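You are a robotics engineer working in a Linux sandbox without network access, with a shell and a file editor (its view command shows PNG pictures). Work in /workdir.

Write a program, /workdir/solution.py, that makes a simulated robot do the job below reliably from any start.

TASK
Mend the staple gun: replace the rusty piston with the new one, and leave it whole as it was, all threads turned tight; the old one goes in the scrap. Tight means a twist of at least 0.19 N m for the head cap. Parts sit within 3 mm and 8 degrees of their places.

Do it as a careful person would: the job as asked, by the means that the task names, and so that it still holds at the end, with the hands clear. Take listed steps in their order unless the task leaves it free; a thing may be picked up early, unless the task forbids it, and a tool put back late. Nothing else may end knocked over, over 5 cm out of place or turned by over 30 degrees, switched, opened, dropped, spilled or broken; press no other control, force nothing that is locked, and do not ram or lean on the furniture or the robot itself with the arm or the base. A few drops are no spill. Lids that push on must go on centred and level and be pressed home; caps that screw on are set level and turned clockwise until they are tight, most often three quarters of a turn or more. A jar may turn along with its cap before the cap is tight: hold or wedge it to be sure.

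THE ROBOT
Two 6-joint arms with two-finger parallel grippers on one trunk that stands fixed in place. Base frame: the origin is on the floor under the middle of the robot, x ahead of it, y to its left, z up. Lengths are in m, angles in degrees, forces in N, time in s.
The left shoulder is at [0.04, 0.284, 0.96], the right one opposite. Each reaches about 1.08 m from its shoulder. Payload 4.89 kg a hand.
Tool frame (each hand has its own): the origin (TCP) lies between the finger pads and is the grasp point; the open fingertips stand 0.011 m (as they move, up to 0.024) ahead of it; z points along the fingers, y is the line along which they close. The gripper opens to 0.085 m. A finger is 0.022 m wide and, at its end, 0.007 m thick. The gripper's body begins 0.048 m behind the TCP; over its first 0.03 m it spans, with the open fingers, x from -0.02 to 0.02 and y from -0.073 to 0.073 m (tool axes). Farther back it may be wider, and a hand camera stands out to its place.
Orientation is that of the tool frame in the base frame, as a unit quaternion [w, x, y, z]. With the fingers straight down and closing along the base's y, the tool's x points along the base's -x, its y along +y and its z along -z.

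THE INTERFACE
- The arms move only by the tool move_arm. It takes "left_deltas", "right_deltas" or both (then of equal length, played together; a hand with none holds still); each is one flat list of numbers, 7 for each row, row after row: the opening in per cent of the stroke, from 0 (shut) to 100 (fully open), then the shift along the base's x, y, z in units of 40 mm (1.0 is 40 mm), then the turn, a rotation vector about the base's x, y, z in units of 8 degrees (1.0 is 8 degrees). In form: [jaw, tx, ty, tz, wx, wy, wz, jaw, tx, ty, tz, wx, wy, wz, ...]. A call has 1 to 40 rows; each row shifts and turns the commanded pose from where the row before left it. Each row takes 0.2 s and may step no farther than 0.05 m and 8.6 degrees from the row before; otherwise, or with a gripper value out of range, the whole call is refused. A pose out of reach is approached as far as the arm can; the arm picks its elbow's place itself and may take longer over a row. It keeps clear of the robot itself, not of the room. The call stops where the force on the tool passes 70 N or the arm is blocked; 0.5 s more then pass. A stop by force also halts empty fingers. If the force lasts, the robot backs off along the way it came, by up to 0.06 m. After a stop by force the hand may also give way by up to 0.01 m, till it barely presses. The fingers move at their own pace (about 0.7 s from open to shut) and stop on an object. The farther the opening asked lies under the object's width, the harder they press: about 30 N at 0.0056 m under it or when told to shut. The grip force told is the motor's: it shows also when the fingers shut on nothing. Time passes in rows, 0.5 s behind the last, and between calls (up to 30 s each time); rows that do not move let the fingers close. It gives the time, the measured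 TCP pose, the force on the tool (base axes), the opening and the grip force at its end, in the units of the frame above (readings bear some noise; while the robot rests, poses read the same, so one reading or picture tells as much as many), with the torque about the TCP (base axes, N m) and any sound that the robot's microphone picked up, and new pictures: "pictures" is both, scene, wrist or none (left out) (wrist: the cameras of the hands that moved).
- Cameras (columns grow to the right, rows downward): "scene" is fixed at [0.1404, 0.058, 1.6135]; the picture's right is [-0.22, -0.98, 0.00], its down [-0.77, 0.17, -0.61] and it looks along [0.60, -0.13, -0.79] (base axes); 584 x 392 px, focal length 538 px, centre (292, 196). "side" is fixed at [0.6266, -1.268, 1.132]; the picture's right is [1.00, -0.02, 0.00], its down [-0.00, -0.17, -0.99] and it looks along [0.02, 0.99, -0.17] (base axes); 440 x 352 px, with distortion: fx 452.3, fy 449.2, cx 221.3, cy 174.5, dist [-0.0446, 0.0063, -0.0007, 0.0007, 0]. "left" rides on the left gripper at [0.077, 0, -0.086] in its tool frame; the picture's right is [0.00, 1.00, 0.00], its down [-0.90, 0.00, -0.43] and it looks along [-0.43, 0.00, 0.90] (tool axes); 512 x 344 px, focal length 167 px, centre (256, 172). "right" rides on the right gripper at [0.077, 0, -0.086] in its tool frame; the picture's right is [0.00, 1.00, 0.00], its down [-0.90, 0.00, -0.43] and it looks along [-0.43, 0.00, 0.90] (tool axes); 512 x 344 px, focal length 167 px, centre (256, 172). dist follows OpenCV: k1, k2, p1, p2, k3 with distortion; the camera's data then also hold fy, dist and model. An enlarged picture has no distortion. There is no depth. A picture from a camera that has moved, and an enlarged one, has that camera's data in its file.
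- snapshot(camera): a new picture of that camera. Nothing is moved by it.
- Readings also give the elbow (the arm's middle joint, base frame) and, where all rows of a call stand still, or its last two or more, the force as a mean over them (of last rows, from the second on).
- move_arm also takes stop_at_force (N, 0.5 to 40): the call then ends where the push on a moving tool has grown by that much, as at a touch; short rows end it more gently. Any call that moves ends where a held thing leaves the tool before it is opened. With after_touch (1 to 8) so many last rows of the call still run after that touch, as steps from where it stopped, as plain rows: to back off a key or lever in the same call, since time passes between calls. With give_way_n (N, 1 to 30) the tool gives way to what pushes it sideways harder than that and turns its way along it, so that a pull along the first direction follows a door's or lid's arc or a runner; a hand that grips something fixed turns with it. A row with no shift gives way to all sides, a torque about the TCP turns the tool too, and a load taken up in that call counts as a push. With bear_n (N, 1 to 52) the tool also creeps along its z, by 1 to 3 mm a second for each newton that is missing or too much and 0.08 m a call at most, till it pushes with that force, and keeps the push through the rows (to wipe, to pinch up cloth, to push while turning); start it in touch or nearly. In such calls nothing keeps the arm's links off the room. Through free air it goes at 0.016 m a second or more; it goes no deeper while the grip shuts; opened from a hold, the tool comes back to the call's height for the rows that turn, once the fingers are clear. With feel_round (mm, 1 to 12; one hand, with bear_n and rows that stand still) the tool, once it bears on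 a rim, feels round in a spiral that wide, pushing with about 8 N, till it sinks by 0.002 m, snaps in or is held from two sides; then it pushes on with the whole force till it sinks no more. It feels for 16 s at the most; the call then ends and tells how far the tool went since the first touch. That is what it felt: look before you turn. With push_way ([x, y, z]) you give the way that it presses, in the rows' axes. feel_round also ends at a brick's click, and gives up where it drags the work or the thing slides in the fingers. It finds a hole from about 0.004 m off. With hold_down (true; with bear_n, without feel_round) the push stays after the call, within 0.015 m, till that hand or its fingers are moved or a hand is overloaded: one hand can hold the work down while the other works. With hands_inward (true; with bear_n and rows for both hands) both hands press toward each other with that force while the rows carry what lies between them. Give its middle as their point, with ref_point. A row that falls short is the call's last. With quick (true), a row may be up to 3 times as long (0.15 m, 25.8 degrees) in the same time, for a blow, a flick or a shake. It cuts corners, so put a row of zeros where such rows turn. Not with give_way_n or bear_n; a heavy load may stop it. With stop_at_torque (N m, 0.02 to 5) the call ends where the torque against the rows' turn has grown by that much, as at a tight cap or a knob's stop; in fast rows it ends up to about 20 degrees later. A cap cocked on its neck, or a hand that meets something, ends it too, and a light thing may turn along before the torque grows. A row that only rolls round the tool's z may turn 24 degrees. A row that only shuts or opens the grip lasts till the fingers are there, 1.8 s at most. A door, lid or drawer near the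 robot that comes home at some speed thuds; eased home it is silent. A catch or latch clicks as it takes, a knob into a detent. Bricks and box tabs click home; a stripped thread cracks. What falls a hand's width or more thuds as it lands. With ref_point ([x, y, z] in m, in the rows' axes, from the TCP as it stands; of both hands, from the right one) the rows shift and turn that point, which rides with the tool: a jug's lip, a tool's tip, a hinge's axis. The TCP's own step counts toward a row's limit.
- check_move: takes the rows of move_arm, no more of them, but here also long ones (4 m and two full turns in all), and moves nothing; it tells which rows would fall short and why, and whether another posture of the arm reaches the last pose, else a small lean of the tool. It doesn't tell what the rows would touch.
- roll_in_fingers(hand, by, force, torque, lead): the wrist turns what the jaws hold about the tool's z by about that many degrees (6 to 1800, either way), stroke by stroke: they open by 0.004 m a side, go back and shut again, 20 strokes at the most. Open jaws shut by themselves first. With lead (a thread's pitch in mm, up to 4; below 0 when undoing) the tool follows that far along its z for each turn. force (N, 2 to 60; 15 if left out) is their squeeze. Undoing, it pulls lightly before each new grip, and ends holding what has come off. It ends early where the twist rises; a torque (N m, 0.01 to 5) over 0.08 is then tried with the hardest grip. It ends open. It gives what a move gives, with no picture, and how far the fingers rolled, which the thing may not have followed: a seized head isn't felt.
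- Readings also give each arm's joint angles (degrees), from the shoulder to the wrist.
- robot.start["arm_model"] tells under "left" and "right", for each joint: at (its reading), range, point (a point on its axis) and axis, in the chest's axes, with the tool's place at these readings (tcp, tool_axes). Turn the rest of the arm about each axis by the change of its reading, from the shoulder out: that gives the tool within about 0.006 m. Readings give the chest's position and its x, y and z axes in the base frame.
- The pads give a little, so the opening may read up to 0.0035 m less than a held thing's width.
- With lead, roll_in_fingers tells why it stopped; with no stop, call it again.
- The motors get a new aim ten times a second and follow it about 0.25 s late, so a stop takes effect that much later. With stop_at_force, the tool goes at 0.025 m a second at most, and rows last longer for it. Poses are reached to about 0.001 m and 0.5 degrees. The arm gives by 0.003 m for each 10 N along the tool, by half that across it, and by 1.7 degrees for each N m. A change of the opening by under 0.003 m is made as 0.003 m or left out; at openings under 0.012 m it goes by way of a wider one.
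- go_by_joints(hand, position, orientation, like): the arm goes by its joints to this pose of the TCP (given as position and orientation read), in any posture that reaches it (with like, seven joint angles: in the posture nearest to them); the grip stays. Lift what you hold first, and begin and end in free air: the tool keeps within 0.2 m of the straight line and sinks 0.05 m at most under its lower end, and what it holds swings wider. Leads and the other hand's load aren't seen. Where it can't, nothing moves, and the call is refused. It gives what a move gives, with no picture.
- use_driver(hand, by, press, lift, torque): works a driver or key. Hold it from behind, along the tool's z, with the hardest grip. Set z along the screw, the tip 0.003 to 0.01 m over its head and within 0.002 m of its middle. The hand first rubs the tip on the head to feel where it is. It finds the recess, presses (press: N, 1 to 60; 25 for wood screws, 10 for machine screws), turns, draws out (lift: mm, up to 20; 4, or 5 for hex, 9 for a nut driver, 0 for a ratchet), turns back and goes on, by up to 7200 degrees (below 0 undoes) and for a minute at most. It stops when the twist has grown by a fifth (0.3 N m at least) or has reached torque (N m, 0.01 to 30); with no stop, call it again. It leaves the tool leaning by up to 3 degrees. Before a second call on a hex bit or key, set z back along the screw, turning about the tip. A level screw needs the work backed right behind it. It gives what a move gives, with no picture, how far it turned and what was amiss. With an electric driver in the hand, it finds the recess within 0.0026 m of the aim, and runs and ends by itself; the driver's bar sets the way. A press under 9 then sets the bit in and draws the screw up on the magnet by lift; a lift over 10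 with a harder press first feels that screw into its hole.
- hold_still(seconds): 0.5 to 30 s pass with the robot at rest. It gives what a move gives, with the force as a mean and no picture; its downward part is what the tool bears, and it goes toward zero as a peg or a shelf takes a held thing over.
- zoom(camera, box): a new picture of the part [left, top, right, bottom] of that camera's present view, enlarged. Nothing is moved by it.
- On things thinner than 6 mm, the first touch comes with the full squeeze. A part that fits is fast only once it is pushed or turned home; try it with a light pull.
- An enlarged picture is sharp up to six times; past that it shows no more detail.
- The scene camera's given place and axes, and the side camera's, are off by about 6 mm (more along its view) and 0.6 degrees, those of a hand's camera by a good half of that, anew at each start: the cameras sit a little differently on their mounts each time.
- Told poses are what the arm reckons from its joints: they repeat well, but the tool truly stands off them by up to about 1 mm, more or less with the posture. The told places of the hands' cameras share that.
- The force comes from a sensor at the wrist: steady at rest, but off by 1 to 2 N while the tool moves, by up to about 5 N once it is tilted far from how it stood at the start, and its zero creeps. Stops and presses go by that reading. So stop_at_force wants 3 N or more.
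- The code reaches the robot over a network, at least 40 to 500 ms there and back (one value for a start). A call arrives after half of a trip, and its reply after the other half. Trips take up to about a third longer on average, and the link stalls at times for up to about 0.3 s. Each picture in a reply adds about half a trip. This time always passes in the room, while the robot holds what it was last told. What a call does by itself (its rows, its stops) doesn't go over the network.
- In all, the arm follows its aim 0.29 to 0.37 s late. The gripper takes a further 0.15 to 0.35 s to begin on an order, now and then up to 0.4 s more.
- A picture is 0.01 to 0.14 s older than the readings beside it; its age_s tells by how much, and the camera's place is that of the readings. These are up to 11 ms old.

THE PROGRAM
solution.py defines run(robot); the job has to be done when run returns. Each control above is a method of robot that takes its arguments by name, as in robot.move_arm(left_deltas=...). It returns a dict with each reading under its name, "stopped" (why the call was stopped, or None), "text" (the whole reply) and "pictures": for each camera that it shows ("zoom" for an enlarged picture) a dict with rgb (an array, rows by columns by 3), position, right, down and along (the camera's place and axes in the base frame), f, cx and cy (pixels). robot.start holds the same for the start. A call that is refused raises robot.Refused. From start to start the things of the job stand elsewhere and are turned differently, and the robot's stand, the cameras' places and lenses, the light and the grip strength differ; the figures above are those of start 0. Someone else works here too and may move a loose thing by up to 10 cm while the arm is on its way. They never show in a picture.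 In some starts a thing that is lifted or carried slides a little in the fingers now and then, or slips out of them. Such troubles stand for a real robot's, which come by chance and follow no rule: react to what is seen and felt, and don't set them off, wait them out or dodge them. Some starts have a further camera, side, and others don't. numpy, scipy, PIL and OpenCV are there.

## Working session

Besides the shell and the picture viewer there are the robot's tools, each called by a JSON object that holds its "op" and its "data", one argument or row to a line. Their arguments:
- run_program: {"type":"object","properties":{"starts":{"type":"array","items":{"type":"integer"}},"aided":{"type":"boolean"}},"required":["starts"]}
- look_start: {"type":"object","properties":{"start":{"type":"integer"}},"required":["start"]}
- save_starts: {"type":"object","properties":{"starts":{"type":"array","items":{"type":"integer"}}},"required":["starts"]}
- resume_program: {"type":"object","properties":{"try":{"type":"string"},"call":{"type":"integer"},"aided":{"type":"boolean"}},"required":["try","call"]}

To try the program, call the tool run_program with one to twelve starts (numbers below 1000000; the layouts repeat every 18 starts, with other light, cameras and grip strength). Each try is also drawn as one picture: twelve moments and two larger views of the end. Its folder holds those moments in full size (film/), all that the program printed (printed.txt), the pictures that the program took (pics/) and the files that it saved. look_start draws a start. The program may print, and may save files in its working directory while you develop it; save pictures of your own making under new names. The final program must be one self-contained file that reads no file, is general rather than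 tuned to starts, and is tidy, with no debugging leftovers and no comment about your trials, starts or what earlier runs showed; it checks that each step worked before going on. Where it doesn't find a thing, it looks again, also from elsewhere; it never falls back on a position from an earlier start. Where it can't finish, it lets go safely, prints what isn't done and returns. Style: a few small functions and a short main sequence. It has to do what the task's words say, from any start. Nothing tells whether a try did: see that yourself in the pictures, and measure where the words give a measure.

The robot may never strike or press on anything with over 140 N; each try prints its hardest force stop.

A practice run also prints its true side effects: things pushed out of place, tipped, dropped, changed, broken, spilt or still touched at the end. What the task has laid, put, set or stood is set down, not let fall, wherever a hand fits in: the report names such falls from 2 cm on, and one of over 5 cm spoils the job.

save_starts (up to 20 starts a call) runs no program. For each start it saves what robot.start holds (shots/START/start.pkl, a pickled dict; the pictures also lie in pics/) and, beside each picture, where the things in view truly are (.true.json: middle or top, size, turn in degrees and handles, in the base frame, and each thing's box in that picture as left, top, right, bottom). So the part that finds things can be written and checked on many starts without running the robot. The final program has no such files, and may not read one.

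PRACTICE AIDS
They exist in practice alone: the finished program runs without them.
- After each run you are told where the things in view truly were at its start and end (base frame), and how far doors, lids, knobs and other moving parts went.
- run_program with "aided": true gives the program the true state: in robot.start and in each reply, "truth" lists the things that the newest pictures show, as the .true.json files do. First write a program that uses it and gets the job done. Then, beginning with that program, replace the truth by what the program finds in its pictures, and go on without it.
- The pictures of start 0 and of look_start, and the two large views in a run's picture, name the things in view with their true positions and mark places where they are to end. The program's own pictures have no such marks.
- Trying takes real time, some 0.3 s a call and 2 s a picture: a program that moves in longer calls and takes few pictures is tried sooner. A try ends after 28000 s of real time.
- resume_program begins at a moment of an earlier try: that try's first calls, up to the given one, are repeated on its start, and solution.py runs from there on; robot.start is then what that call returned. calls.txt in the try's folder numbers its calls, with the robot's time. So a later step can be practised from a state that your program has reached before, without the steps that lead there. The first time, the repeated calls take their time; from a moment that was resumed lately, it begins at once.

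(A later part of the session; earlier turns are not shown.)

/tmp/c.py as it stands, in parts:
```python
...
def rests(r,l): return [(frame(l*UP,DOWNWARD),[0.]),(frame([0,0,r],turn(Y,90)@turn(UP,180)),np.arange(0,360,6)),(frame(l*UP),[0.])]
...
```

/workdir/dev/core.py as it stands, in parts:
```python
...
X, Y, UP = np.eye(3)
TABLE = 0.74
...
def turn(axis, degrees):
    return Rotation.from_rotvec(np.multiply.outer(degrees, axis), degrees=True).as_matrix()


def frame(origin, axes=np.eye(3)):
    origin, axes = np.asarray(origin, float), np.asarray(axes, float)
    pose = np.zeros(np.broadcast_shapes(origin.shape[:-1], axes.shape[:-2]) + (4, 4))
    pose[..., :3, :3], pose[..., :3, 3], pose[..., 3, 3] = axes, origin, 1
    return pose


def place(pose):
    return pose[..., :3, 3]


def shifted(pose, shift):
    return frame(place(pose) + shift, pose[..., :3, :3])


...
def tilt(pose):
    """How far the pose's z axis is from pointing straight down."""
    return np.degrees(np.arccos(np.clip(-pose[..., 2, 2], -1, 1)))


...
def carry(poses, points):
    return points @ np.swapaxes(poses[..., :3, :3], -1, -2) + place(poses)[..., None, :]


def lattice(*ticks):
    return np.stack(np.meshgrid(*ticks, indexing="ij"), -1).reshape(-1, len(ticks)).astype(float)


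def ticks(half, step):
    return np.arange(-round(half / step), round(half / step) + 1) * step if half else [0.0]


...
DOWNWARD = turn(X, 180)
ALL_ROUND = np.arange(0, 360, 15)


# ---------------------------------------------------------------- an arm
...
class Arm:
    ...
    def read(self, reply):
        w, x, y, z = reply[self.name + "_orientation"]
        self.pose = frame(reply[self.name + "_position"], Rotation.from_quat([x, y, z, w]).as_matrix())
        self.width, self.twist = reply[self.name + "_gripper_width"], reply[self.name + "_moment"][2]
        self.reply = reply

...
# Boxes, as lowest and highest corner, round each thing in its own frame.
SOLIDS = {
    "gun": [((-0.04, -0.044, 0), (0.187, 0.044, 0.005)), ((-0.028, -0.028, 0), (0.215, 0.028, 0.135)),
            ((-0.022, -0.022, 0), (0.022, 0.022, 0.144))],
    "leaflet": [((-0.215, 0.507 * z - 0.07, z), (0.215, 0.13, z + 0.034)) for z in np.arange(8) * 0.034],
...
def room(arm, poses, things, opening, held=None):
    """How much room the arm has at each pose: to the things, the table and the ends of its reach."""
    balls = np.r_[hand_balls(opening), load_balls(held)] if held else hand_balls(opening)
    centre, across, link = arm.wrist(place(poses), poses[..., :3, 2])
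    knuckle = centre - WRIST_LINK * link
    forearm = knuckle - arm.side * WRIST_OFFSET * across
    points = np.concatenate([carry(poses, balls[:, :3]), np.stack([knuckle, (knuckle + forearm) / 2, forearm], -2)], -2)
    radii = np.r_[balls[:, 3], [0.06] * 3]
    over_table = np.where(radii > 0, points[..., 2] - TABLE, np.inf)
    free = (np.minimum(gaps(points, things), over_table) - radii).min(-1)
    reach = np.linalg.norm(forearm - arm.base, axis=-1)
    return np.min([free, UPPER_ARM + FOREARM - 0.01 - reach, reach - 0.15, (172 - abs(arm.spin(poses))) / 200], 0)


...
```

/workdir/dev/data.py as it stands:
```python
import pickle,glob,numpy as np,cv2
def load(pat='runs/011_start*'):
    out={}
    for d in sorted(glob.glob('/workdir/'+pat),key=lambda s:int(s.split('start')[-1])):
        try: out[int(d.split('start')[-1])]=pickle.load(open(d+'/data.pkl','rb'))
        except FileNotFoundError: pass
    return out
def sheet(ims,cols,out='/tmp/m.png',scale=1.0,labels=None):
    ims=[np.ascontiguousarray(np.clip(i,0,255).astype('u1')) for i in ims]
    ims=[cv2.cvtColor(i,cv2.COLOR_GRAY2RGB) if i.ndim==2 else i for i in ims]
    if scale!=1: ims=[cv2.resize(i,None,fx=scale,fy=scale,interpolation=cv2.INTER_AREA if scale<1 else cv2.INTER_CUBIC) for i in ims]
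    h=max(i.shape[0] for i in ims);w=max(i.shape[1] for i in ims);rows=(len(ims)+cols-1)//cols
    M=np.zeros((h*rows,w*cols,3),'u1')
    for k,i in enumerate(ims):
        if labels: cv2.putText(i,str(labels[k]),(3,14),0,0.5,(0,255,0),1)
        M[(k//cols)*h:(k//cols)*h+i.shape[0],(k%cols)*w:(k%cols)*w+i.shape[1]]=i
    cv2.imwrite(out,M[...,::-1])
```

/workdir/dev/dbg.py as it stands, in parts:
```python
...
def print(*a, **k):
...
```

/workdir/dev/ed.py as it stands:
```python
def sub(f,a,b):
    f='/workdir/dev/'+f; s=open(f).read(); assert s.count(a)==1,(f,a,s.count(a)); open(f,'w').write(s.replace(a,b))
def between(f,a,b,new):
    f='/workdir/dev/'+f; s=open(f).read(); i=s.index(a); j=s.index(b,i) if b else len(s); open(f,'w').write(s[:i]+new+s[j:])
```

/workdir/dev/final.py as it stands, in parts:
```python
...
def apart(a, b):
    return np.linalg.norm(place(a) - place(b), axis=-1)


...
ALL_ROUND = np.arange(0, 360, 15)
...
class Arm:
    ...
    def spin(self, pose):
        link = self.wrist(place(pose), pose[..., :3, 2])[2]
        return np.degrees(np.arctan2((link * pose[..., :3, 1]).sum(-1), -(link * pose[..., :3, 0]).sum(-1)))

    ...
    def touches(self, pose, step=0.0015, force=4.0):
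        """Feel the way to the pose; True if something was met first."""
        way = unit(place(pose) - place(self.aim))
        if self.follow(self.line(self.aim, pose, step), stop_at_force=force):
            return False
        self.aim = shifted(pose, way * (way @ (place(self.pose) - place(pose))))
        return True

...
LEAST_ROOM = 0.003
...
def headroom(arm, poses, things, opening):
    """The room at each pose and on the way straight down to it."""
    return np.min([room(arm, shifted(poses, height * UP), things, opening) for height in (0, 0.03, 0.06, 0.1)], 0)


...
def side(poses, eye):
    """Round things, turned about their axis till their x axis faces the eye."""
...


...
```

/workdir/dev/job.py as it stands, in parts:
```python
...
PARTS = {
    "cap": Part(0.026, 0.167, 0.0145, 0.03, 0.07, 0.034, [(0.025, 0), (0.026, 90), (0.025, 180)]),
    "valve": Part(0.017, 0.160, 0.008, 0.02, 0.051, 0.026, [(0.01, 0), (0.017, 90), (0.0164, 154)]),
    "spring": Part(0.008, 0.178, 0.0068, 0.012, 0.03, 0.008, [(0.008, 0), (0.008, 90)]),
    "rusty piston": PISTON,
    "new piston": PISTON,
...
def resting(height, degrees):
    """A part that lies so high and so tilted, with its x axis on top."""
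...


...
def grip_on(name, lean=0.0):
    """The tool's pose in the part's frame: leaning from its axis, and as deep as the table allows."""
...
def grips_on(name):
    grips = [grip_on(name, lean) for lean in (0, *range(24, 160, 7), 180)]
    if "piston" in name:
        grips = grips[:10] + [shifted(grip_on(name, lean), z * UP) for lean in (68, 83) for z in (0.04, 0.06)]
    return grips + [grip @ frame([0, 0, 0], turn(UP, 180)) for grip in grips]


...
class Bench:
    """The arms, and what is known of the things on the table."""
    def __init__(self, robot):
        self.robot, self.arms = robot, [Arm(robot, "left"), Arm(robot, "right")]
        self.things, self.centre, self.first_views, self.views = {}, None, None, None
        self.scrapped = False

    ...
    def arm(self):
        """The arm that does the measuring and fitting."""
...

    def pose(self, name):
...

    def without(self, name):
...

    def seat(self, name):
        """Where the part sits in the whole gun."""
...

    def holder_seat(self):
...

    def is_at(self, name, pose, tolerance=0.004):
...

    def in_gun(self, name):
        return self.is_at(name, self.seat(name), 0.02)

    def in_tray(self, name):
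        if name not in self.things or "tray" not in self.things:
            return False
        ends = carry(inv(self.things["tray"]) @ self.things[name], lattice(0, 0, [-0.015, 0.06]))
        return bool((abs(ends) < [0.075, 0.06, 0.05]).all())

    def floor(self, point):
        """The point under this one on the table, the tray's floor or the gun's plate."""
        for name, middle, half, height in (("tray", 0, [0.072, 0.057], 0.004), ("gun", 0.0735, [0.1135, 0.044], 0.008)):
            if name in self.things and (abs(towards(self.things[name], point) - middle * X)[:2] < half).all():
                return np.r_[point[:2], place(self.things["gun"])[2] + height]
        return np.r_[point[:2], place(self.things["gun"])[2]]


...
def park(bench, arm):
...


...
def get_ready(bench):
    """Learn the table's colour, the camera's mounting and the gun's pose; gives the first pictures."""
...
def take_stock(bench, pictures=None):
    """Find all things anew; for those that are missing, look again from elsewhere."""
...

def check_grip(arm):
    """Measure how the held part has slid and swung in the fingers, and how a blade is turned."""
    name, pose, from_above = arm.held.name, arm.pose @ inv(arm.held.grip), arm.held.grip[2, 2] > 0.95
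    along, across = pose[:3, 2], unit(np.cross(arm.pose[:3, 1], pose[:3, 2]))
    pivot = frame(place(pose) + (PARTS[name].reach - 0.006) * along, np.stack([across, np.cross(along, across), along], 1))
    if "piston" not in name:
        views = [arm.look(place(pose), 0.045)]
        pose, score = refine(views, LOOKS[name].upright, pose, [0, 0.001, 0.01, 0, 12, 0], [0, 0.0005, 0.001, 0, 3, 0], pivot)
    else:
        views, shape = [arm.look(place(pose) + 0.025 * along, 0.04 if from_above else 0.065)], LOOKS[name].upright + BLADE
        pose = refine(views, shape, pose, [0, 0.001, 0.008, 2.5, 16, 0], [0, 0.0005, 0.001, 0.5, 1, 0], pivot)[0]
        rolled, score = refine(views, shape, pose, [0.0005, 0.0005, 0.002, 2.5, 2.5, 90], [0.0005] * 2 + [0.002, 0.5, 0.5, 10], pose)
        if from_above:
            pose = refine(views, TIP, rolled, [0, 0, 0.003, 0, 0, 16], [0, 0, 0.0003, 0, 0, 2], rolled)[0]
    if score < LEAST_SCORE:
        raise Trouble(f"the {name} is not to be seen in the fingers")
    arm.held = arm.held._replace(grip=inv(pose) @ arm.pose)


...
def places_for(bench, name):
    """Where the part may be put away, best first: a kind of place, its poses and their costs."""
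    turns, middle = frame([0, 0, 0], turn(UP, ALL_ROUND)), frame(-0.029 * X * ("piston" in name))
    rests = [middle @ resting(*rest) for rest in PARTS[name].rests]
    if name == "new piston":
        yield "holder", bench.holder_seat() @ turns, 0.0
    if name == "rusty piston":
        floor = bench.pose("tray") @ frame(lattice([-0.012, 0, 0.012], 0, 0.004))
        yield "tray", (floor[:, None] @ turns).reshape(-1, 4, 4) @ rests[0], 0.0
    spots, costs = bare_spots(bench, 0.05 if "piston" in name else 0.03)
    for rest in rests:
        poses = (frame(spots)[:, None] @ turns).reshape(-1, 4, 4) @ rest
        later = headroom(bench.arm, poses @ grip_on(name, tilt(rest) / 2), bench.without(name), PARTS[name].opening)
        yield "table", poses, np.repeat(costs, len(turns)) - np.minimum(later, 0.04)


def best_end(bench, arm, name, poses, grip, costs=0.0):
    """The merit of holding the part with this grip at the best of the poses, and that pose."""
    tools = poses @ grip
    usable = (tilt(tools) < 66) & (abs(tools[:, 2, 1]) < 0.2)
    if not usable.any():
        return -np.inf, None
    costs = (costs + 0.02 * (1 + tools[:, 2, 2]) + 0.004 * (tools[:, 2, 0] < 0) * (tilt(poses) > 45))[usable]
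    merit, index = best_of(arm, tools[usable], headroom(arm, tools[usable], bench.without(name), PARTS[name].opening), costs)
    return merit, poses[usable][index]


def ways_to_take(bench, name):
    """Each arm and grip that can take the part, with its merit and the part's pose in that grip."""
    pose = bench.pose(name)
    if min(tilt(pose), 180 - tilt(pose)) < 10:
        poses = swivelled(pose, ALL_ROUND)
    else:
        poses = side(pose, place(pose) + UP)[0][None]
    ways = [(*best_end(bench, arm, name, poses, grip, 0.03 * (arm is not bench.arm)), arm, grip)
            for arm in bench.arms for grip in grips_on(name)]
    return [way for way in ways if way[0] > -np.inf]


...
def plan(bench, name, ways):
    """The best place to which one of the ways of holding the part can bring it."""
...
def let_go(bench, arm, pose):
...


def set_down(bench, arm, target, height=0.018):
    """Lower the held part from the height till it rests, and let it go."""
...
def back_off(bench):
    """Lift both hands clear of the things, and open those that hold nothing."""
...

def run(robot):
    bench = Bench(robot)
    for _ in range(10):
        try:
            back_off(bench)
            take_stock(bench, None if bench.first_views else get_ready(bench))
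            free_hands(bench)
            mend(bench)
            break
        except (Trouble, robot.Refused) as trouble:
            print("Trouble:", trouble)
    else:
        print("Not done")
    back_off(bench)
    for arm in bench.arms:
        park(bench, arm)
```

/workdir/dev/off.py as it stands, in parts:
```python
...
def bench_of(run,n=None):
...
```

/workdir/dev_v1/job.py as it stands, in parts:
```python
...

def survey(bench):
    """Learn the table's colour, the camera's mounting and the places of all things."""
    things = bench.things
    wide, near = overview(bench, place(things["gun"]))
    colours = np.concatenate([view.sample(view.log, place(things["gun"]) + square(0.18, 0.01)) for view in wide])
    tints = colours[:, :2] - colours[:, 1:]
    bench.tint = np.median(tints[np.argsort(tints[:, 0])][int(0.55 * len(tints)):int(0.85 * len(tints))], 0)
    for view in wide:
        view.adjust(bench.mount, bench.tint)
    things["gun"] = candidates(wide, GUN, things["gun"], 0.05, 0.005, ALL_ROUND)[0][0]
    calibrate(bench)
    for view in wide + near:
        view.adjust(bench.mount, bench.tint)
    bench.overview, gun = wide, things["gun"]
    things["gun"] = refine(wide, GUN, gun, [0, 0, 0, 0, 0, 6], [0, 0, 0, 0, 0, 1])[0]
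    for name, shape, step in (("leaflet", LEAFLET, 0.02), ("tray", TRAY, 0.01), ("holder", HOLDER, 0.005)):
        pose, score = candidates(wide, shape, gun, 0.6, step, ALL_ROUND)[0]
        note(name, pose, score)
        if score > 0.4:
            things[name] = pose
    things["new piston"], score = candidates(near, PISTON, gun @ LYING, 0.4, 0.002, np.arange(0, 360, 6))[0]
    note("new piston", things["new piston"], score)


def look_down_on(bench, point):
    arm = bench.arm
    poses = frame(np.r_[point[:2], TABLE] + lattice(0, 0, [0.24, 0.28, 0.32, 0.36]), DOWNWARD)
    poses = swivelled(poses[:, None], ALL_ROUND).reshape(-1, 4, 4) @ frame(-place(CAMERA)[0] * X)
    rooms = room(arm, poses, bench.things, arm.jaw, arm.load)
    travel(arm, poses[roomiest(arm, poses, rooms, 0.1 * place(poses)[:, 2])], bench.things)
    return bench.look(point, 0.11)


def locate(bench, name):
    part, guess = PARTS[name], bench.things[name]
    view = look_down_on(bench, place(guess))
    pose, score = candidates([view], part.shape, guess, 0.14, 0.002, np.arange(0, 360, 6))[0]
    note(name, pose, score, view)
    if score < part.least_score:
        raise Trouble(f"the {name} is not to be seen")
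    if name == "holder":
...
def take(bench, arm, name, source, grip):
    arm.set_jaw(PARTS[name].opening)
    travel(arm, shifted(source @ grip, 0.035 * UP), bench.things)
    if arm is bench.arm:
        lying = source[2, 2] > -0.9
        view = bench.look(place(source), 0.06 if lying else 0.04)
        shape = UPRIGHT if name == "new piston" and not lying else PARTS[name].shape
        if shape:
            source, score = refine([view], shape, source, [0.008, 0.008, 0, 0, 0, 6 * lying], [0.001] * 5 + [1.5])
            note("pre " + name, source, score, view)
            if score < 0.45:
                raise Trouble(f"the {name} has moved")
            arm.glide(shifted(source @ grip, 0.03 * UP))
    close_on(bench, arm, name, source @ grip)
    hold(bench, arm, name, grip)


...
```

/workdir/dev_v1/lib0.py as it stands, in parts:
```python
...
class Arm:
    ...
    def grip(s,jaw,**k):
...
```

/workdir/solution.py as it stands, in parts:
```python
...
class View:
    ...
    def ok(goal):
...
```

{"op": "run_program", "data": {
  "starts": [10],
  "aided": true
}}

```text
start 10: the program ran to its end; ended at 6 s after 70 calls; force stops 0; side effects: none; picture: runs/025_start10/film.png
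truly, at the start (base frame, m): new piston middle [0.473, -0.208, 0.75], turned -102.0 degrees; head cap middle [0.508, -0.36, 0.907], turned -90.0 degrees; scrap top [0.458, -0.695, 0.744], turned -66.0 degrees
truly, at the end (base frame, m): new piston middle [0.473, -0.208, 0.75], turned -102.0 degrees; head cap middle [0.508, -0.36, 0.907], turned -90.0 degrees; scrap top [0.458, -0.695, 0.744], turned -66.0 degrees
-0.2 0.8 59 -150 x 0.463 [ 0.255 -0.2    0.925] [ 0.205 -0.22   0.841] [ 0.253 -0.345  0.841] (row 11: the arm would meet the robot's body; short by 0.006
-0.2 0.8 59 30 x 0.463 [ 0.255 -0.2    0.925] [ 0.205 -0.22   0.841] [ 0.253 -0.345  0.841] (row 11: the arm would meet the robot's body; short by 0.006
-0.2 0.9 59 30 x 0.425 [ 0.218 -0.2    1.025] [ 0.167 -0.223  0.941] [ 0.224 -0.345  0.941] (row 10: the arm would meet the robot's body; short by 0.026
0.1 0.8 59 30 x 0.303 [0.096 0.1   0.925] [0.067 0.017 0.877] [ 0.194 -0.027  0.877] (row 11: the arm would meet the robot's body; short by 0.015
-0.75 0.8 59 30 x 0.055 [-0.153 -0.75   0.925] [-0.105 -0.714  1.004] [-0.186 -0.607  1.004] 
-0.1 0.78 0 0 x 0.209 [ 0.209 -0.1    1.022] [ 0.136 -0.168  1.022] [ 0.227 -0.266  1.022] (row 11: the arm would meet the robot's body; short by 0.007
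-0.1 0.78 0 120 x 0.223 [ 0.223 -0.1    1.022] [ 0.148 -0.166  1.022] [ 0.236 -0.267  1.022] (row 11: the arm would meet the robot's body; short by 0.006
-0.1 0.95 0 0 x 0.055 [ 0.055 -0.1    1.192] [ 0.014 -0.192  1.192] [ 0.137 -0.246  1.192] 
-0.8 0.78 0 0 x 0.055 [ 0.055 -0.8    1.022] [ 0.091 -0.707  1.022] [-0.033 -0.658  1.022] 
-0.42 0.8 59 30 x 0.537 [ 0.33  -0.42   0.925] [ 0.281 -0.392  0.842] [ 0.214 -0.508  0.842] (row 11: the arm would meet the robot's body; short by 0.004
every row is in reach
```

```bash
cd /workdir; cat > /tmp/e.py <<'E'
exec(open('/workdir/dev/ed.py').read())
sub('core.py','''SOLIDS = {
''','''SOLIDS = {
    "stand": [((-0.2, -0.62, -0.2), (0.165, 0.62, 0))],
''')
sub('core.py','''    over_table = np.where(radii > 0, points[..., 2] - TABLE, np.inf)
''','''    over_table = np.where((radii > 0) | (points[..., 2] < TABLE), points[..., 2] - TABLE, np.inf)
''')
sub('job.py','''        self.things, self.centre, self.first_views, self.views = {}, None, None, None
        self.scrapped = False''','''        self.things = {"stand": frame(robot.start["chest position"])}
        self.centre, self.first_views, self.views, self.scrapped = None, None, None, False''')
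sub('job.py','''        grips = grips[:10] + [shifted(grip_on(name, lean), z * UP) for lean in (68, 83) for z in (0.04, 0.06)]''',
'''        on_blade = [0.001, 0, 0.04], [0.0034, 0, 0.06]
        grips = grips[:10] + [shifted(grip_on(name, lean), shift) for lean in (75, 83) for shift in on_blade]''')
between('job.py','    def in_tray(','    def floor(','''    def tray_margin(self, pistons):
        """How far a piston that lies in each of the poses is inside the tray's walls."""
        ends = carry(inv(self.pose("tray")) @ pistons, lattice(0, 0, [-0.02, 0, 0.078]))
        return ([0.07, 0.055] - abs(ends[..., :2]) - [[0.007], [0.014], [0.004]]).min((-2, -1))

    def in_tray(self, name):
        return bool({name, "tray"} <= set(self.things) and self.tray_margin(self.things[name]) > -0.012)

''')
between('job.py','''        floor = bench.pose("tray") @''','''    spots, costs = bare_spots''','''        floor = bench.pose("tray") @ frame(lattice(ticks(0.03, 0.01), ticks(0.02, 0.01), 0.004))
        poses = (floor[:, None] @ turns).reshape(-1, 4, 4) @ rests[0]
        margins = bench.tray_margin(poses)
        yield "tray", poses[margins > 0.007], -np.minimum(margins[margins > 0.007], 0.016)
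''')
sub('job.py','''    usable = (tilt(tools) < 66) & (abs(tools[:, 2, 1]) < 0.2)
    if not usable.any():
        return -np.inf, None
    costs = (costs + 0.02 * (1 + tools[:, 2, 2]) + 0.004 * (tools[:, 2, 0] < 0) * (tilt(poses) > 45))[usable]
''','''    camera_under, sideways, lean = (tools[:, 2, 0] < 0) & (tilt(poses) > 45), abs(tools[:, 2, 1]), 1 + tools[:, 2, 2]
    usable = (tilt(tools) < 66) & (sideways < 0.3)
    if not usable.any():
        return -np.inf, None
    costs = (costs + 0.02 * lean + 0.06 * sideways + 0.004 * camera_under)[usable]
''')
sub('job.py','''        poses = side(pose, place(pose) + UP)[0][None]
''','''        poses = side(pose, place(pose) + UP)[0] @ frame([0, 0, 0], turn(UP, np.array([0, -14, 14])))
''')
E
python3 /tmp/e.py && ./mk; sed -i 's/b.things=dict(x\[.things.\]);/b.things.update(x["things"]);/' dev/off.py
cat > /tmp/a.py <<'E'
exec(open('/workdir/dev/off.py').read())
for s in range(36,48):
  for name in ('new piston','rusty piston'):
    b=bench_of(f'023_start{s}',34); t=time.time(); out=[]
    if name[0]=='r':
        b.things.pop('cap');b.things.pop('valve');b.things['new piston']=b.holder_seat()
    try:
      for k in range(3):
        w=ways_to_take(b,name); p=plan(b,name,w); tl=p.source@p.grip
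        out.append(f"{p.arm.name[0]}{'' if p.arm is b.arm else '*'} {p.kind} l{180-tilt(p.grip):.0f} z{p.grip[2,3]*1000:.0f} r{tl[2,1]:.2f} m{p.merit:.3f} w{len(w)}")
        b.things[name]=p.target
        if p.is_final: break
    except Trouble as e: out.append(str(e))
    print(s%18,name[0],' | '.join(out),'%.0fs'%(time.time()-t),end='   ' if name[0]=='n' else '\n')
E
python3 /tmp/a.py
```

```text
0 n r holder l66 z-27 r0.00 m0.004 w20 0s   0 r r tray l52 z-31 r0.00 m0.016 w32 1s
1 n r holder l66 z-27 r0.00 m0.014 w36 0s   1 r r tray l52 z-31 r0.00 m0.016 w30 1s
2 n l holder l66 z-27 r0.00 m0.024 w15 0s   2 r l table l45 z-32 r0.00 m0.066 w30 | l table l83 z39 r0.00 m0.097 w30 | l table l83 z39 r0.00 m0.098 w24 12s
3 n r table l75 z16 r0.00 m0.087 w28 | r holder l45 z-32 r0.00 m0.031 w48 3s   3 r r tray l52 z-31 r0.00 m0.016 w32 1s
4 n r holder l45 z-32 r0.00 m0.026 w32 0s   4 r r tray l52 z-31 r0.00 m0.016 w32 1s
5 n r holder l52 z-31 r0.00 m0.006 w20 0s   5 r r tray l45 z-32 r0.00 m0.012 w28 1s
6 n l holder l66 z-27 r0.24 m-0.010 w14 0s   6 r l tray l52 z-31 r0.00 m0.013 w32 1s
7 n l table l83 z39 r0.00 m0.071 w4 | l holder l38 z-33 r0.00 m0.029 w34 1s   7 r l tray l45 z-32 r0.00 m0.016 w30 1s
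8 n r table l83 z39 r0.00 m0.067 w2 | r holder l38 z-33 r0.00 m0.028 w48 1s   8 r r tray l45 z-32 r0.00 m0.016 w30 1s
9 n r holder l45 z-32 r0.00 m0.029 w48 0s   9 r r tray l59 z-29 r0.00 m0.016 w27 1s
10 n r holder l66 z-27 r0.24 m-0.013 w20 0s   10 r r tray l66 z-27 r0.00 m0.016 w30 1s
11 n r holder l45 z-32 r0.00 m0.030 w40 0s   11 r r tray l52 z-31 r0.00 m0.017 w30 1s
```

```bash
cd /workdir; cat > /tmp/e.py <<'E'
exec(open('/workdir/dev/ed.py').read())
sub('job.py','''    if name == "new piston":
        yield''','''    next_arm = bench.arm
    if name == "new piston":
        yield''')
sub('job.py','''        margins = bench.tray_margin(poses)
''','''        margins, next_arm = bench.tray_margin(poses), min(bench.arms, key=lambda arm: apart(frame(arm.base), floor[0]))
''')
sub('job.py','''        later = headroom(bench.arm, poses @ grip_on(name, tilt(rest) / 2), bench.without(name), PARTS[name].opening)
        yield "table", poses, np.repeat(costs, len(turns)) - np.minimum(later, 0.04)''',
'''        later = headroom(next_arm, poses @ grip_on(name, 0.55 * tilt(rest)), bench.without(name), PARTS[name].opening)
        yield "table", poses, np.repeat(costs, len(turns)) - np.minimum(later, 0.04) + (later < LEAST_ROOM)''')
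E
python3 /tmp/e.py && ./mk; sed -i 's/range(36,48)/(38,39,43,44)/' /tmp/a.py; python3 /tmp/a.py
```

```text
2 n l holder l66 z-27 r0.00 m0.024 w15 0s   2 r l table l45 z-32 r0.00 m0.063 w30 | l table l80 z-22 r0.00 m0.094 w42 | l table l80 z-22 r0.00 m0.097 w36 14s
3 n r table l75 z16 r0.00 m0.087 w28 | r holder l45 z-32 r0.00 m0.031 w48 4s   3 r r tray l52 z-31 r0.00 m0.016 w32 1s
7 n l table l83 z39 r0.00 m0.072 w4 | l holder l45 z-32 r0.00 m0.029 w42 1s   7 r l tray l45 z-32 r0.00 m0.016 w30 1s
8 n r table l83 z39 r0.00 m0.067 w2 | r holder l38 z-33 r0.00 m0.028 w48 1s   8 r r tray l45 z-32 r0.00 m0.016 w30 1s
```

```bash
cd /workdir; cat > /tmp/b.py <<'E'
exec(open('/workdir/dev/off.py').read())
b=bench_of('023_start38',34); name='rusty piston'
b.things.pop('cap');b.things.pop('valve');b.things['new piston']=b.holder_seat()
p=plan(b,name,ways_to_take(b,name)); print(place(p.target),p.target[:3,2]); b.things[name]=p.target
print([(a.name[0],round(180-tilt(g)),round(m,3)) for m,s,a,g in ways_to_take(b,name) if a.name=='right'])
kind,T,c=next(places_for(b,name)); th=b.without(name); print(len(T))
for arm in b.arms:
  for gi,grip in enumerate(grips_on(name)):
    tools=T@grip; ok=(tilt(tools)<66)&(abs(tools[:,2,1])<0.2)
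    if not ok.any(): continue
    tools=tools[ok]
    h=headroom(arm,tools,th,0.03); i=h.argmax()
    parts={k:round(1000*headroom(arm,tools[i],{k:v},0.03)) for k,v in th.items() if k in('tray','gun','leaflet')}
    if h.max()>-0.003: print(arm.name,gi,'lean',round(180-tilt(grip)),'h %.4f'%h.max(),parts,'spin',round(arm.spin(tools[i])),np.degrees(np.arctan2(tools[i][1,2],tools[i][0,2])).round())
E
python3 /tmp/b.py
```

```text
[0.6297 0.0299 0.7545] [ 0.7018  0.7018 -0.1219]
[('r', 24, np.float64(-0.036)), ('r', 31, np.float64(-0.012)), ('r', 38, np.float64(-0.009)), ('r', 45, np.float64(-0.007)), ('r', 52, np.float64(-0.006)), ('r', 59, np.float64(-0.005)), ('r', 66, np.float64(-0.004)), ('r', 73, np.float64(-0.003)), ('r', 80, np.float64(-0.003)), ('r', 75, np.float64(-0.028)), ('r', 38, np.float64(-0.023)), ('r', 45, np.float64(-0.009)), ('r', 52, np.float64(-0.007)), ('r', 59, np.float64(-0.006)), ('r', 66, np.float64(-0.005)), ('r', 73, np.float64(-0.005)), ('r', 80, np.float64(-0.004)), ('r', 75, np.float64(-0.005)), ('r', 75, np.float64(-0.013)), ('r', 83, np.float64(-0.01)), ('r', 83, np.float64(-0.03))]
116
left 5 lean 52 h -0.0015 {'gun': -1, 'leaflet': 1, 'tray': 0} spin 158 -0.0
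left 6 lean 59 h -0.0010 {'gun': -1, 'leaflet': -1, 'tray': -1} spin 158 -0.0
left 19 lean 52 h -0.0015 {'gun': -1, 'leaflet': 1, 'tray': 0} spin -22 -0.0
left 20 lean 59 h -0.0010 {'gun': -1, 'leaflet': -1, 'tray': -1} spin -22 -0.0
right 1 lean 24 h 0.0000 {'gun': 0, 'leaflet': 8, 'tray': 0} spin -170 -0.0
right 2 lean 31 h 0.0000 {'gun': 0, 'leaflet': 15, 'tray': 0} spin -169 -0.0
right 3 lean 38 h 0.0000 {'gun': 0, 'leaflet': 19, 'tray': 0} spin -168 -0.0
right 4 lean 45 h 0.0000 {'gun': 0, 'leaflet': 24, 'tray': 0} spin -167 -0.0
right 5 lean 52 h 0.0000 {'gun': 0, 'leaflet': 27, 'tray': 0} spin -167 -0.0
right 6 lean 59 h 0.0006 {'gun': 1, 'leaflet': 34, 'tray': 1} spin -151 -15.0
right 7 lean 66 h 0.0018 {'gun': 2, 'leaflet': 2, 'tray': 2} spin -150 -15.0
right 8 lean 73 h 0.0000 {'gun': 4, 'leaflet': 10, 'tray': 0} spin -166 -0.0
right 16 lean 31 h 0.0000 {'gun': 0, 'leaflet': 4, 'tray': 0} spin 11 -0.0
right 17 lean 38 h 0.0000 {'gun': 0, 'leaflet': 21, 'tray': 0} spin 12 -0.0
right 18 lean 45 h 0.0000 {'gun': 0, 'leaflet': 38, 'tray': 0} spin 13 -0.0
right 19 lean 52 h 0.0000 {'gun': 0, 'leaflet': 53, 'tray': 0} spin 13 -0.0
right 20 lean 59 h 0.0000 {'gun': 0, 'leaflet': 65, 'tray': 0} spin 14 -0.0
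right 21 lean 66 h 0.0000 {'gun': 0, 'leaflet': 39, 'tray': 0} spin 14 -0.0
right 22 lean 73 h 0.0000 {'gun': 4, 'leaflet': 10, 'tray': 0} spin 14 -0.0
```

```bash
cd /workdir; cat > /tmp/b.py <<'E'
exec(open('/workdir/dev/off.py').read())
b=bench_of('023_start38',34); name='rusty piston'
b.things.pop('cap');b.things.pop('valve');b.things['new piston']=b.holder_seat()
th=b.without(name); turns=frame([0,0,0],turn(UP,ALL_ROUND))
floor = b.pose("tray") @ frame(lattice(ticks(0.03, 0.01), ticks(0.02, 0.005), 0.004))
for rest,roll in (((0.0139,83),0),((0.0139,83),14),((0.0139,83),-14),((0.024,75),0),((0.03,70),0)):
  T=(floor[:,None]@turns).reshape(-1,4,4)@frame(-0.029*X)@resting(*rest)@frame([0,0,0],turn(UP,roll))
  T=T[b.tray_margin(T)>0.005]; res=[]
  for arm in b.arms:
   for gi,grip in enumerate(grips_on(name)):
    tools=T@grip; ok=(tilt(tools)<66)
    if not ok.any(): continue
    tools=tools[ok]
    h=headroom(arm,tools,th,0.03); i=h.argmax()
    res.append((round(h.max()*1000,1),arm.name[0],round(180-tilt(grip)),round(np.degrees(np.arctan2(T[ok][i][1,2],T[ok][i][0,2])))))
  print(rest,roll,[(float(a),b_,c,d) for a,b_,c,d in sorted(res)[::-1][:5]])
E
python3 /tmp/b.py
```

```text
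(0.0139, 83) 0 [(3.3, 'r', 66, -15), (2.5, 'r', 66, 0), (0.6, 'r', 59, 0), (0.6, 'r', 59, 0), (0.0, 'r', 73, 15)]
(0.0139, 83) 14 [(11.1, 'r', 73, -30), (10.4, 'r', 66, -15), (7.4, 'r', 59, -15), (7.2, 'r', 80, -45), (5.9, 'r', 73, -15)]
(0.0139, 83) -14 [(3.6, 'r', 75, 75), (3.6, 'r', 75, 75), (3.3, 'r', 59, 0), (3.3, 'r', 59, 0), (1.4, 'r', 83, 120)]
(0.024, 75) 0 [(11.6, 'r', 52, -15), (5.2, 'r', 59, 0), (5.2, 'r', 59, 0), (4.8, 'r', 24, 0), (4.8, 'r', 24, 0)]
(0.03, 70) 0 [(10.5, 'r', 45, 0), (10.5, 'r', 45, 0), (10.0, 'r', 38, 0), (10.0, 'r', 38, 0), (9.3, 'r', 52, 0)]
```

```bash
cd /workdir; cat > /tmp/e.py <<'E'
exec(open('/workdir/dev/ed.py').read())
sub('job.py','''place(pose) + UP)[0] @ frame([0, 0, 0], turn(UP, np.array([0, -14, 14])))''','''place(pose) + UP)[0] @ ROLLS''')
sub('job.py','''ticks(0.02, 0.01), 0.004))
        poses = (floor[:, None] @ turns).reshape(-1, 4, 4) @ rests[0]''','''ticks(0.02, 0.005), 0.004))
        poses = combined(floor, turns, rests[0] @ ROLLS)''')
sub('job.py','''(frame(spots)[:, None] @ turns).reshape(-1, 4, 4) @ rest''','''combined(frame(spots), turns) @ rest''')
sub('job.py','''poses[margins > 0.007], -np.minimum(margins[margins > 0.007], 0.016)''','''poses[margins > 0.005], -np.minimum(margins[margins > 0.005], 0.016)''')
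sub('job.py','''    turns, middle = frame([0, 0, 0], turn(UP, ALL_ROUND)), frame(-0.029 * X * ("piston" in name))
    rests = [middle @ resting(*rest) for rest in PARTS[name].rests]
''','''    rests = [shifted(resting(*rest), -0.029 * X * ("piston" in name)) for rest in PARTS[name].rests]
''')
s=open('/workdir/dev/job.py').read().replace('floor, turns,','floor, TURNS,').replace('frame(spots), turns)','frame(spots), TURNS)').replace('holder_seat() @ turns','holder_seat() @ TURNS').replace('len(turns)','len(TURNS)')
open('/workdir/dev/job.py','w').write(s)
sub('core.py','''ALL_ROUND = np.arange(0, 360, 15)
''','''ALL_ROUND = np.arange(0, 360, 15)
TURNS, ROLLS = (frame([0, 0, 0], turn(UP, degrees)) for degrees in (ALL_ROUND, [0, -14, 14]))
''')
sub('core.py','''def lattice(''','''def combined(first, *others):
    """Each of the first poses, moved on by each of the others in turn."""
    return combined((first[:, None] @ others[0]).reshape(-1, 4, 4), *others[1:]) if others else first


def lattice(''')
E
python3 /tmp/e.py && ./mk; python3 /tmp/a.py; for s in 36 37 39 40 41 42 43 44 45 47; do echo -n "$s "; grep -E '^#.*(check_grip rusty|confirm rusty|confirm tray)' runs/023_start$s/log.txt | sed -E 's/#[0-9]+ //; s/\[ ?-?0\.[0-9]+ .*\] tilt/t/; s/rusty piston//; s/scores//' | tr '\n' ';'; echo; done
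```

```text
2 n l holder l66 z-27 r0.00 m0.024 w15 0s   2 r r* tray l66 z-27 r0.00 m-0.022 w30 4s
3 n r table l75 z16 r0.00 m0.087 w28 | r holder l45 z-32 r0.00 m0.031 w48 3s   3 r r tray l52 z-31 r0.00 m0.016 w32 4s
7 n l table l83 z39 r0.00 m0.072 w4 | l holder l45 z-32 r0.00 m0.029 w42 1s   7 r l tray l45 z-32 r0.00 m0.016 w30 3s
8 n r table l83 z39 r0.00 m0.067 w2 | r holder l38 z-33 r0.00 m0.028 w48 1s   8 r r tray l45 z-32 r0.00 m0.016 w30 3s
36 confirm tray t 180.0  [0.78];check_grip  t 81.6  [1.29 1.6 ];confirm  t 83.0  [0.85];
37 confirm tray t 180.0  [0.79];check_grip  t 80.7  [1.41 1.73];confirm  t 83.0  [0.86];
39 confirm tray t 180.0  [0.79];check_grip  t 82.5  [1.43 1.61];confirm  t 83.0  [0.83];
40 confirm  t 0.0  [0.71];confirm tray t 180.0  [0.81];check_grip  t 86.7  [1.06 1.28];confirm  t 83.0  [0.79];
41 confirm tray t 180.0  [0.8];check_grip  t 84.4  [1.35 1.57];confirm  t 83.0  [0.85];
42 confirm tray t 180.0  [0.81];check_grip  t 84.6  [1.48 1.63];confirm  t 83.0  [0.83];
43 confirm tray t 180.0  [0.81];check_grip  t 80.9  [1.3  1.64];confirm  t 83.0  [0.85];
44 confirm tray t 180.0  [0.72];check_grip  t 82.2  [1.19 1.51];confirm  t 83.0  [0.87];
45 confirm tray t 180.0  [0.82];check_grip  t 82.8  [1.28 1.61];confirm  t 83.0  [0.83];
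47 confirm tray t 180.0  [0.79];check_grip  t 79.6  [1.32 1.65];confirm  t 83.0  [0.86];
```

```bash
cd /workdir; cat > /tmp/e.py <<'E'
exec(open('/workdir/dev/ed.py').read())
sub('job.py','''    check_grip(arm)
    set_down(''','''    if arm is bench.arm:
        check_grip(arm)
    set_down(''')
between('job.py','def run(robot)',None,'''def survey(bench):
    take_stock(bench, None if bench.first_views else get_ready(bench))


def lower_and_let_go(bench):
    """Put what a hand still holds straight down on whatever is under it."""
    for arm in bench.arms:
        if arm.held:
            arm.touches(shifted(arm.aim, (TABLE - place(arm.aim)[2]) * UP), step=0.004)
            let_go(bench, arm, arm.pose @ inv(arm.held.grip))


def withdraw(bench):
    back_off(bench)
    for arm in bench.arms:
        park(bench, arm)


def give_up(bench):
    attempt(bench, back_off, free_hands)
    attempt(bench, lower_and_let_go)
    undone = [] if bench.scrapped else ["the rusty piston is not in the scrap"]
    undone += [f"the {name} is not in the gun" for name in ("new piston", "valve", "cap") if not bench.in_gun(name)]
    print("Not done:", "; ".join(undone or ["the cap is not known to be tight"]))


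def attempt(bench, *steps):
    """Take the steps in turn; gives what went wrong, or None."""
    try:
        for step in steps:
            step(bench)
    except (Trouble, bench.robot.Refused) as trouble:
        print("Trouble:", trouble)
        return str(trouble)


def run(robot):
    bench, troubles = Bench(robot), []
    while trouble := attempt(bench, back_off, survey, free_hands, mend):
        troubles.append(trouble)
        if troubles.count(trouble) > 4 or len(troubles) > 14:
            give_up(bench)
            break
    attempt(bench, withdraw)
''')
sub('job.py','''        return self.is_at(name, self.seat(name), 0.02)''','''        return "gun" in self.things and self.is_at(name, self.seat(name), 0.02)''')
E
python3 /tmp/e.py && ./mk; python3 --version
```

```text
Python 3.13.15
```

{"op": "run_program", "data": {
  "starts": [48,49,50,51,52,53,56,61,64,60],
  "aided": true
}}

```text
start 48: the program ran to its end; ended at 385 s after 181 calls; force stops 0; side effects: none; picture: runs/026_start48/film.png
truly, at the start (base frame, m): new piston middle [0.595, -0.083, 0.75], turned 81.0 degrees; head cap middle [0.684, -0.037, 0.907], turned -45.0 degrees; scrap top [0.952, -0.319, 0.744], turned -48.0 degrees; piston holder middle [0.589, 0.075, 0.779], turned -24.0 degrees
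truly, at the end (base frame, m): new piston middle [0.685, -0.037, 0.855], turned -49.0 degrees; head cap middle [0.684, -0.037, 0.907], turned 10.0 degrees; rusty piston middle [0.964, -0.309, 0.753], turned -67.0 degrees; scrap top [0.952, -0.318, 0.744], turned -48.0 degrees
cpu 28

start 49: the program ran to its end; ended at 409 s after 174 calls; force stops 0; side effects: none; picture: runs/026_start49/film.png
truly, at the start (base frame, m): new piston middle [0.687, 0.124, 0.753], turned 90.0 degrees; head cap middle [0.649, 0.069, 0.907], turned -45.0 degrees; scrap top [0.839, -0.17, 0.744], turned -49.0 degrees; piston holder middle [0.566, 0.25, 0.779], turned -39.0 degrees
truly, at the end (base frame, m): new piston middle [0.65, 0.069, 0.855], turned 135.0 degrees; head cap middle [0.649, 0.069, 0.907], turned 16.0 degrees; rusty piston middle [0.822, -0.168, 0.754], turned -137.0 degrees; scrap top [0.839, -0.17, 0.744], turned -49.0 degrees
cpu 24

start 50: the program ran to its end; ended at 417 s after 184 calls; force stops 0; side effects: none; picture: runs/026_start50/film.png
truly, at the start (base frame, m): new piston middle [0.754, 0.11, 0.75], turned 71.0 degrees; head cap middle [0.72, -0.001, 0.907], turned -45.0 degrees; scrap top [0.952, -0.26, 0.744], turned -48.0 degrees; piston holder middle [0.597, 0.047, 0.779], turned -65.0 degrees
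truly, at the end (base frame, m): new piston middle [0.72, -0.001, 0.855], turned 132.0 degrees; head cap middle [0.72, -0.001, 0.907], turned 99.0 degrees; rusty piston middle [0.962, -0.256, 0.754], turned 59.0 degrees; scrap top [0.952, -0.26, 0.744], turned -48.0 degrees
cpu 29

start 51: the program ran to its end; ended at 630 s after 406 calls; force stops 0; side effects: none; picture: runs/026_start51/film.png
truly, at the start (base frame, m): new piston middle [0.5, 0.078, 0.75], turned 69.0 degrees; head cap middle [0.649, -0.001, 0.907], turned -45.0 degrees; scrap top [0.91, -0.157, 0.744], turned -54.0 degrees; piston holder middle [0.504, 0.12, 0.779], turned -7.0 degrees
truly, at the end (base frame, m): new piston middle [0.505, 0.12, 0.793], turned 137.0 degrees; head valve middle [0.519, -0.011, 0.753], turned -45.0 degrees; valve spring middle [0.519, -0.011, 0.768], turned -45.0 degrees; head cap middle [0.62, 0.148, 0.765], turned 59.0 degrees; rusty piston middle [0.957, -0.126, 0.771], turned 36.0 degrees; scrap top [0.91, -0.157, 0.744], turned -54.0 degrees
cpu 85  100 the rusty piston slipped out of the fingers; 165 the rusty piston is not to be seen; 224 the rusty piston is not to be seen; 283 the rusty piston is not to be seen; 342 the rusty piston is not to be seen; 405 the rusty piston is not to be seen; 405  the rusty piston is not in the scrap; the new pist

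start 52: the program ran to its end; ended at 399 s after 182 calls; force stops 0; side effects: none; picture: runs/026_start52/film.png
truly, at the start (base frame, m): new piston middle [0.441, -0.192, 0.75], turned 86.0 degrees; head cap middle [0.458, -0.31, 0.907], turned -90.0 degrees; scrap top [0.494, -0.612, 0.744], turned -95.0 degrees; piston holder middle [0.507, -0.118, 0.779], turned -63.0 degrees; scrap tray middle [0.494, -0.612, 0.755], turned -95.0 degrees
truly, at the end (base frame, m): new piston middle [0.458, -0.309, 0.855], turned 89.0 degrees; head cap middle [0.458, -0.31, 0.907], turned -12.0 degrees; rusty piston middle [0.477, -0.599, 0.754], turned -158.0 degrees; scrap top [0.494, -0.612, 0.744], turned -95.0 degrees
cpu 28

start 53: the program ran to its end; ended at 437 s after 180 calls; force stops 0; side effects: none; picture: runs/026_start53/film.png
truly, at the start (base frame, m): new piston middle [0.332, -0.291, 0.75], turned -62.0 degrees; head cap middle [0.408, -0.41, 0.907], turned -90.0 degrees; scrap top [0.397, -0.71, 0.744], turned -94.0 degrees
truly, at the end (base frame, m): new piston middle [0.409, -0.409, 0.855], turned 91.0 degrees; head cap middle [0.408, -0.41, 0.907], turned 51.0 degrees; rusty piston middle [0.408, -0.699, 0.754], turned 154.0 degrees; scrap top [0.397, -0.71, 0.744], turned -94.0 degrees
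cpu 26

start 56: the program ran to its end; ended at 414 s after 178 calls; force stops 0; side effects: none; picture: runs/026_start56/film.png
truly, at the start (base frame, m): new piston middle [0.67, 0.285, 0.75], turned 113.0 degrees; head cap middle [0.72, 0.14, 0.907], turned -45.0 degrees; scrap top [0.989, -0.082, 0.744], turned -45.0 degrees; piston holder middle [0.532, 0.201, 0.779], turned -83.0 degrees
truly, at the end (base frame, m): new piston middle [0.72, 0.14, 0.855], turned -46.0 degrees; head cap middle [0.72, 0.14, 0.907], turned 20.0 degrees; rusty piston middle [1.006, -0.086, 0.754], turned 77.0 degrees; scrap top [0.989, -0.082, 0.744], turned -45.0 degrees
cpu 23

start 61: the program ran to its end; ended at 406 s after 181 calls; force stops 0; side effects: none; picture: runs/026_start61/film.png
truly, at the start (base frame, m): new piston middle [0.508, 0.193, 0.75], turned -20.0 degrees; head cap middle [0.408, 0.19, 0.907], turned -90.0 degrees; scrap top [0.419, -0.198, 0.744], turned -65.0 degrees; piston holder middle [0.302, 0.246, 0.779], turned -89.0 degrees
truly, at the end (base frame, m): new piston middle [0.407, 0.19, 0.855], turned -88.0 degrees; head cap middle [0.408, 0.19, 0.907], turned 22.0 degrees; rusty piston middle [0.415, -0.205, 0.753], turned -41.0 degrees; scrap top [0.419, -0.198, 0.744], turned -65.0 degrees; brown swatch middle [0.373, -0.58, 0.756], turned -90.0 degrees
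cpu 27

start 64: the program ran to its end; ended at 420 s after 171 calls; force stops 0; side effects: none; picture: runs/026_start64/film.png
truly, at the start (base frame, m): new piston middle [0.473, -0.208, 0.75], turned -102.0 degrees; head cap middle [0.508, -0.36, 0.907], turned -90.0 degrees; scrap top [0.458, -0.695, 0.744], turned -66.0 degrees; piston holder middle [0.412, -0.282, 0.779], turned -77.0 degrees; scrap tray middle [0.458, -0.695, 0.755], turned -66.0 degrees
truly, at the end (base frame, m): new piston middle [0.508, -0.36, 0.855], turned -80.0 degrees; head cap middle [0.508, -0.36, 0.907], turned 54.0 degrees; rusty piston middle [0.465, -0.674, 0.753], turned -41.0 degrees; scrap top [0.458, -0.695, 0.744], turned -66.0 degrees
cpu 26

start 60: the program ran to its end; ended at 417 s after 213 calls; force stops 0; side effects: none; picture: runs/026_start60/film.png
truly, at the start (base frame, m): new piston middle [0.666, 0.235, 0.75], turned 122.0 degrees; head cap middle [0.649, 0.14, 0.907], turned -45.0 degrees; scrap top [0.86, -0.124, 0.744], turned -21.0 degrees
truly, at the end (base frame, m): new piston middle [0.65, 0.14, 0.855], turned 139.0 degrees; head cap middle [0.649, 0.14, 0.907], turned 41.0 degrees; rusty piston middle [0.865, -0.145, 0.754], turned 42.0 degrees; scrap top [0.86, -0.124, 0.744], turned -21.0 degrees
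cpu 29  133 the cap slipped out of the fingers
```

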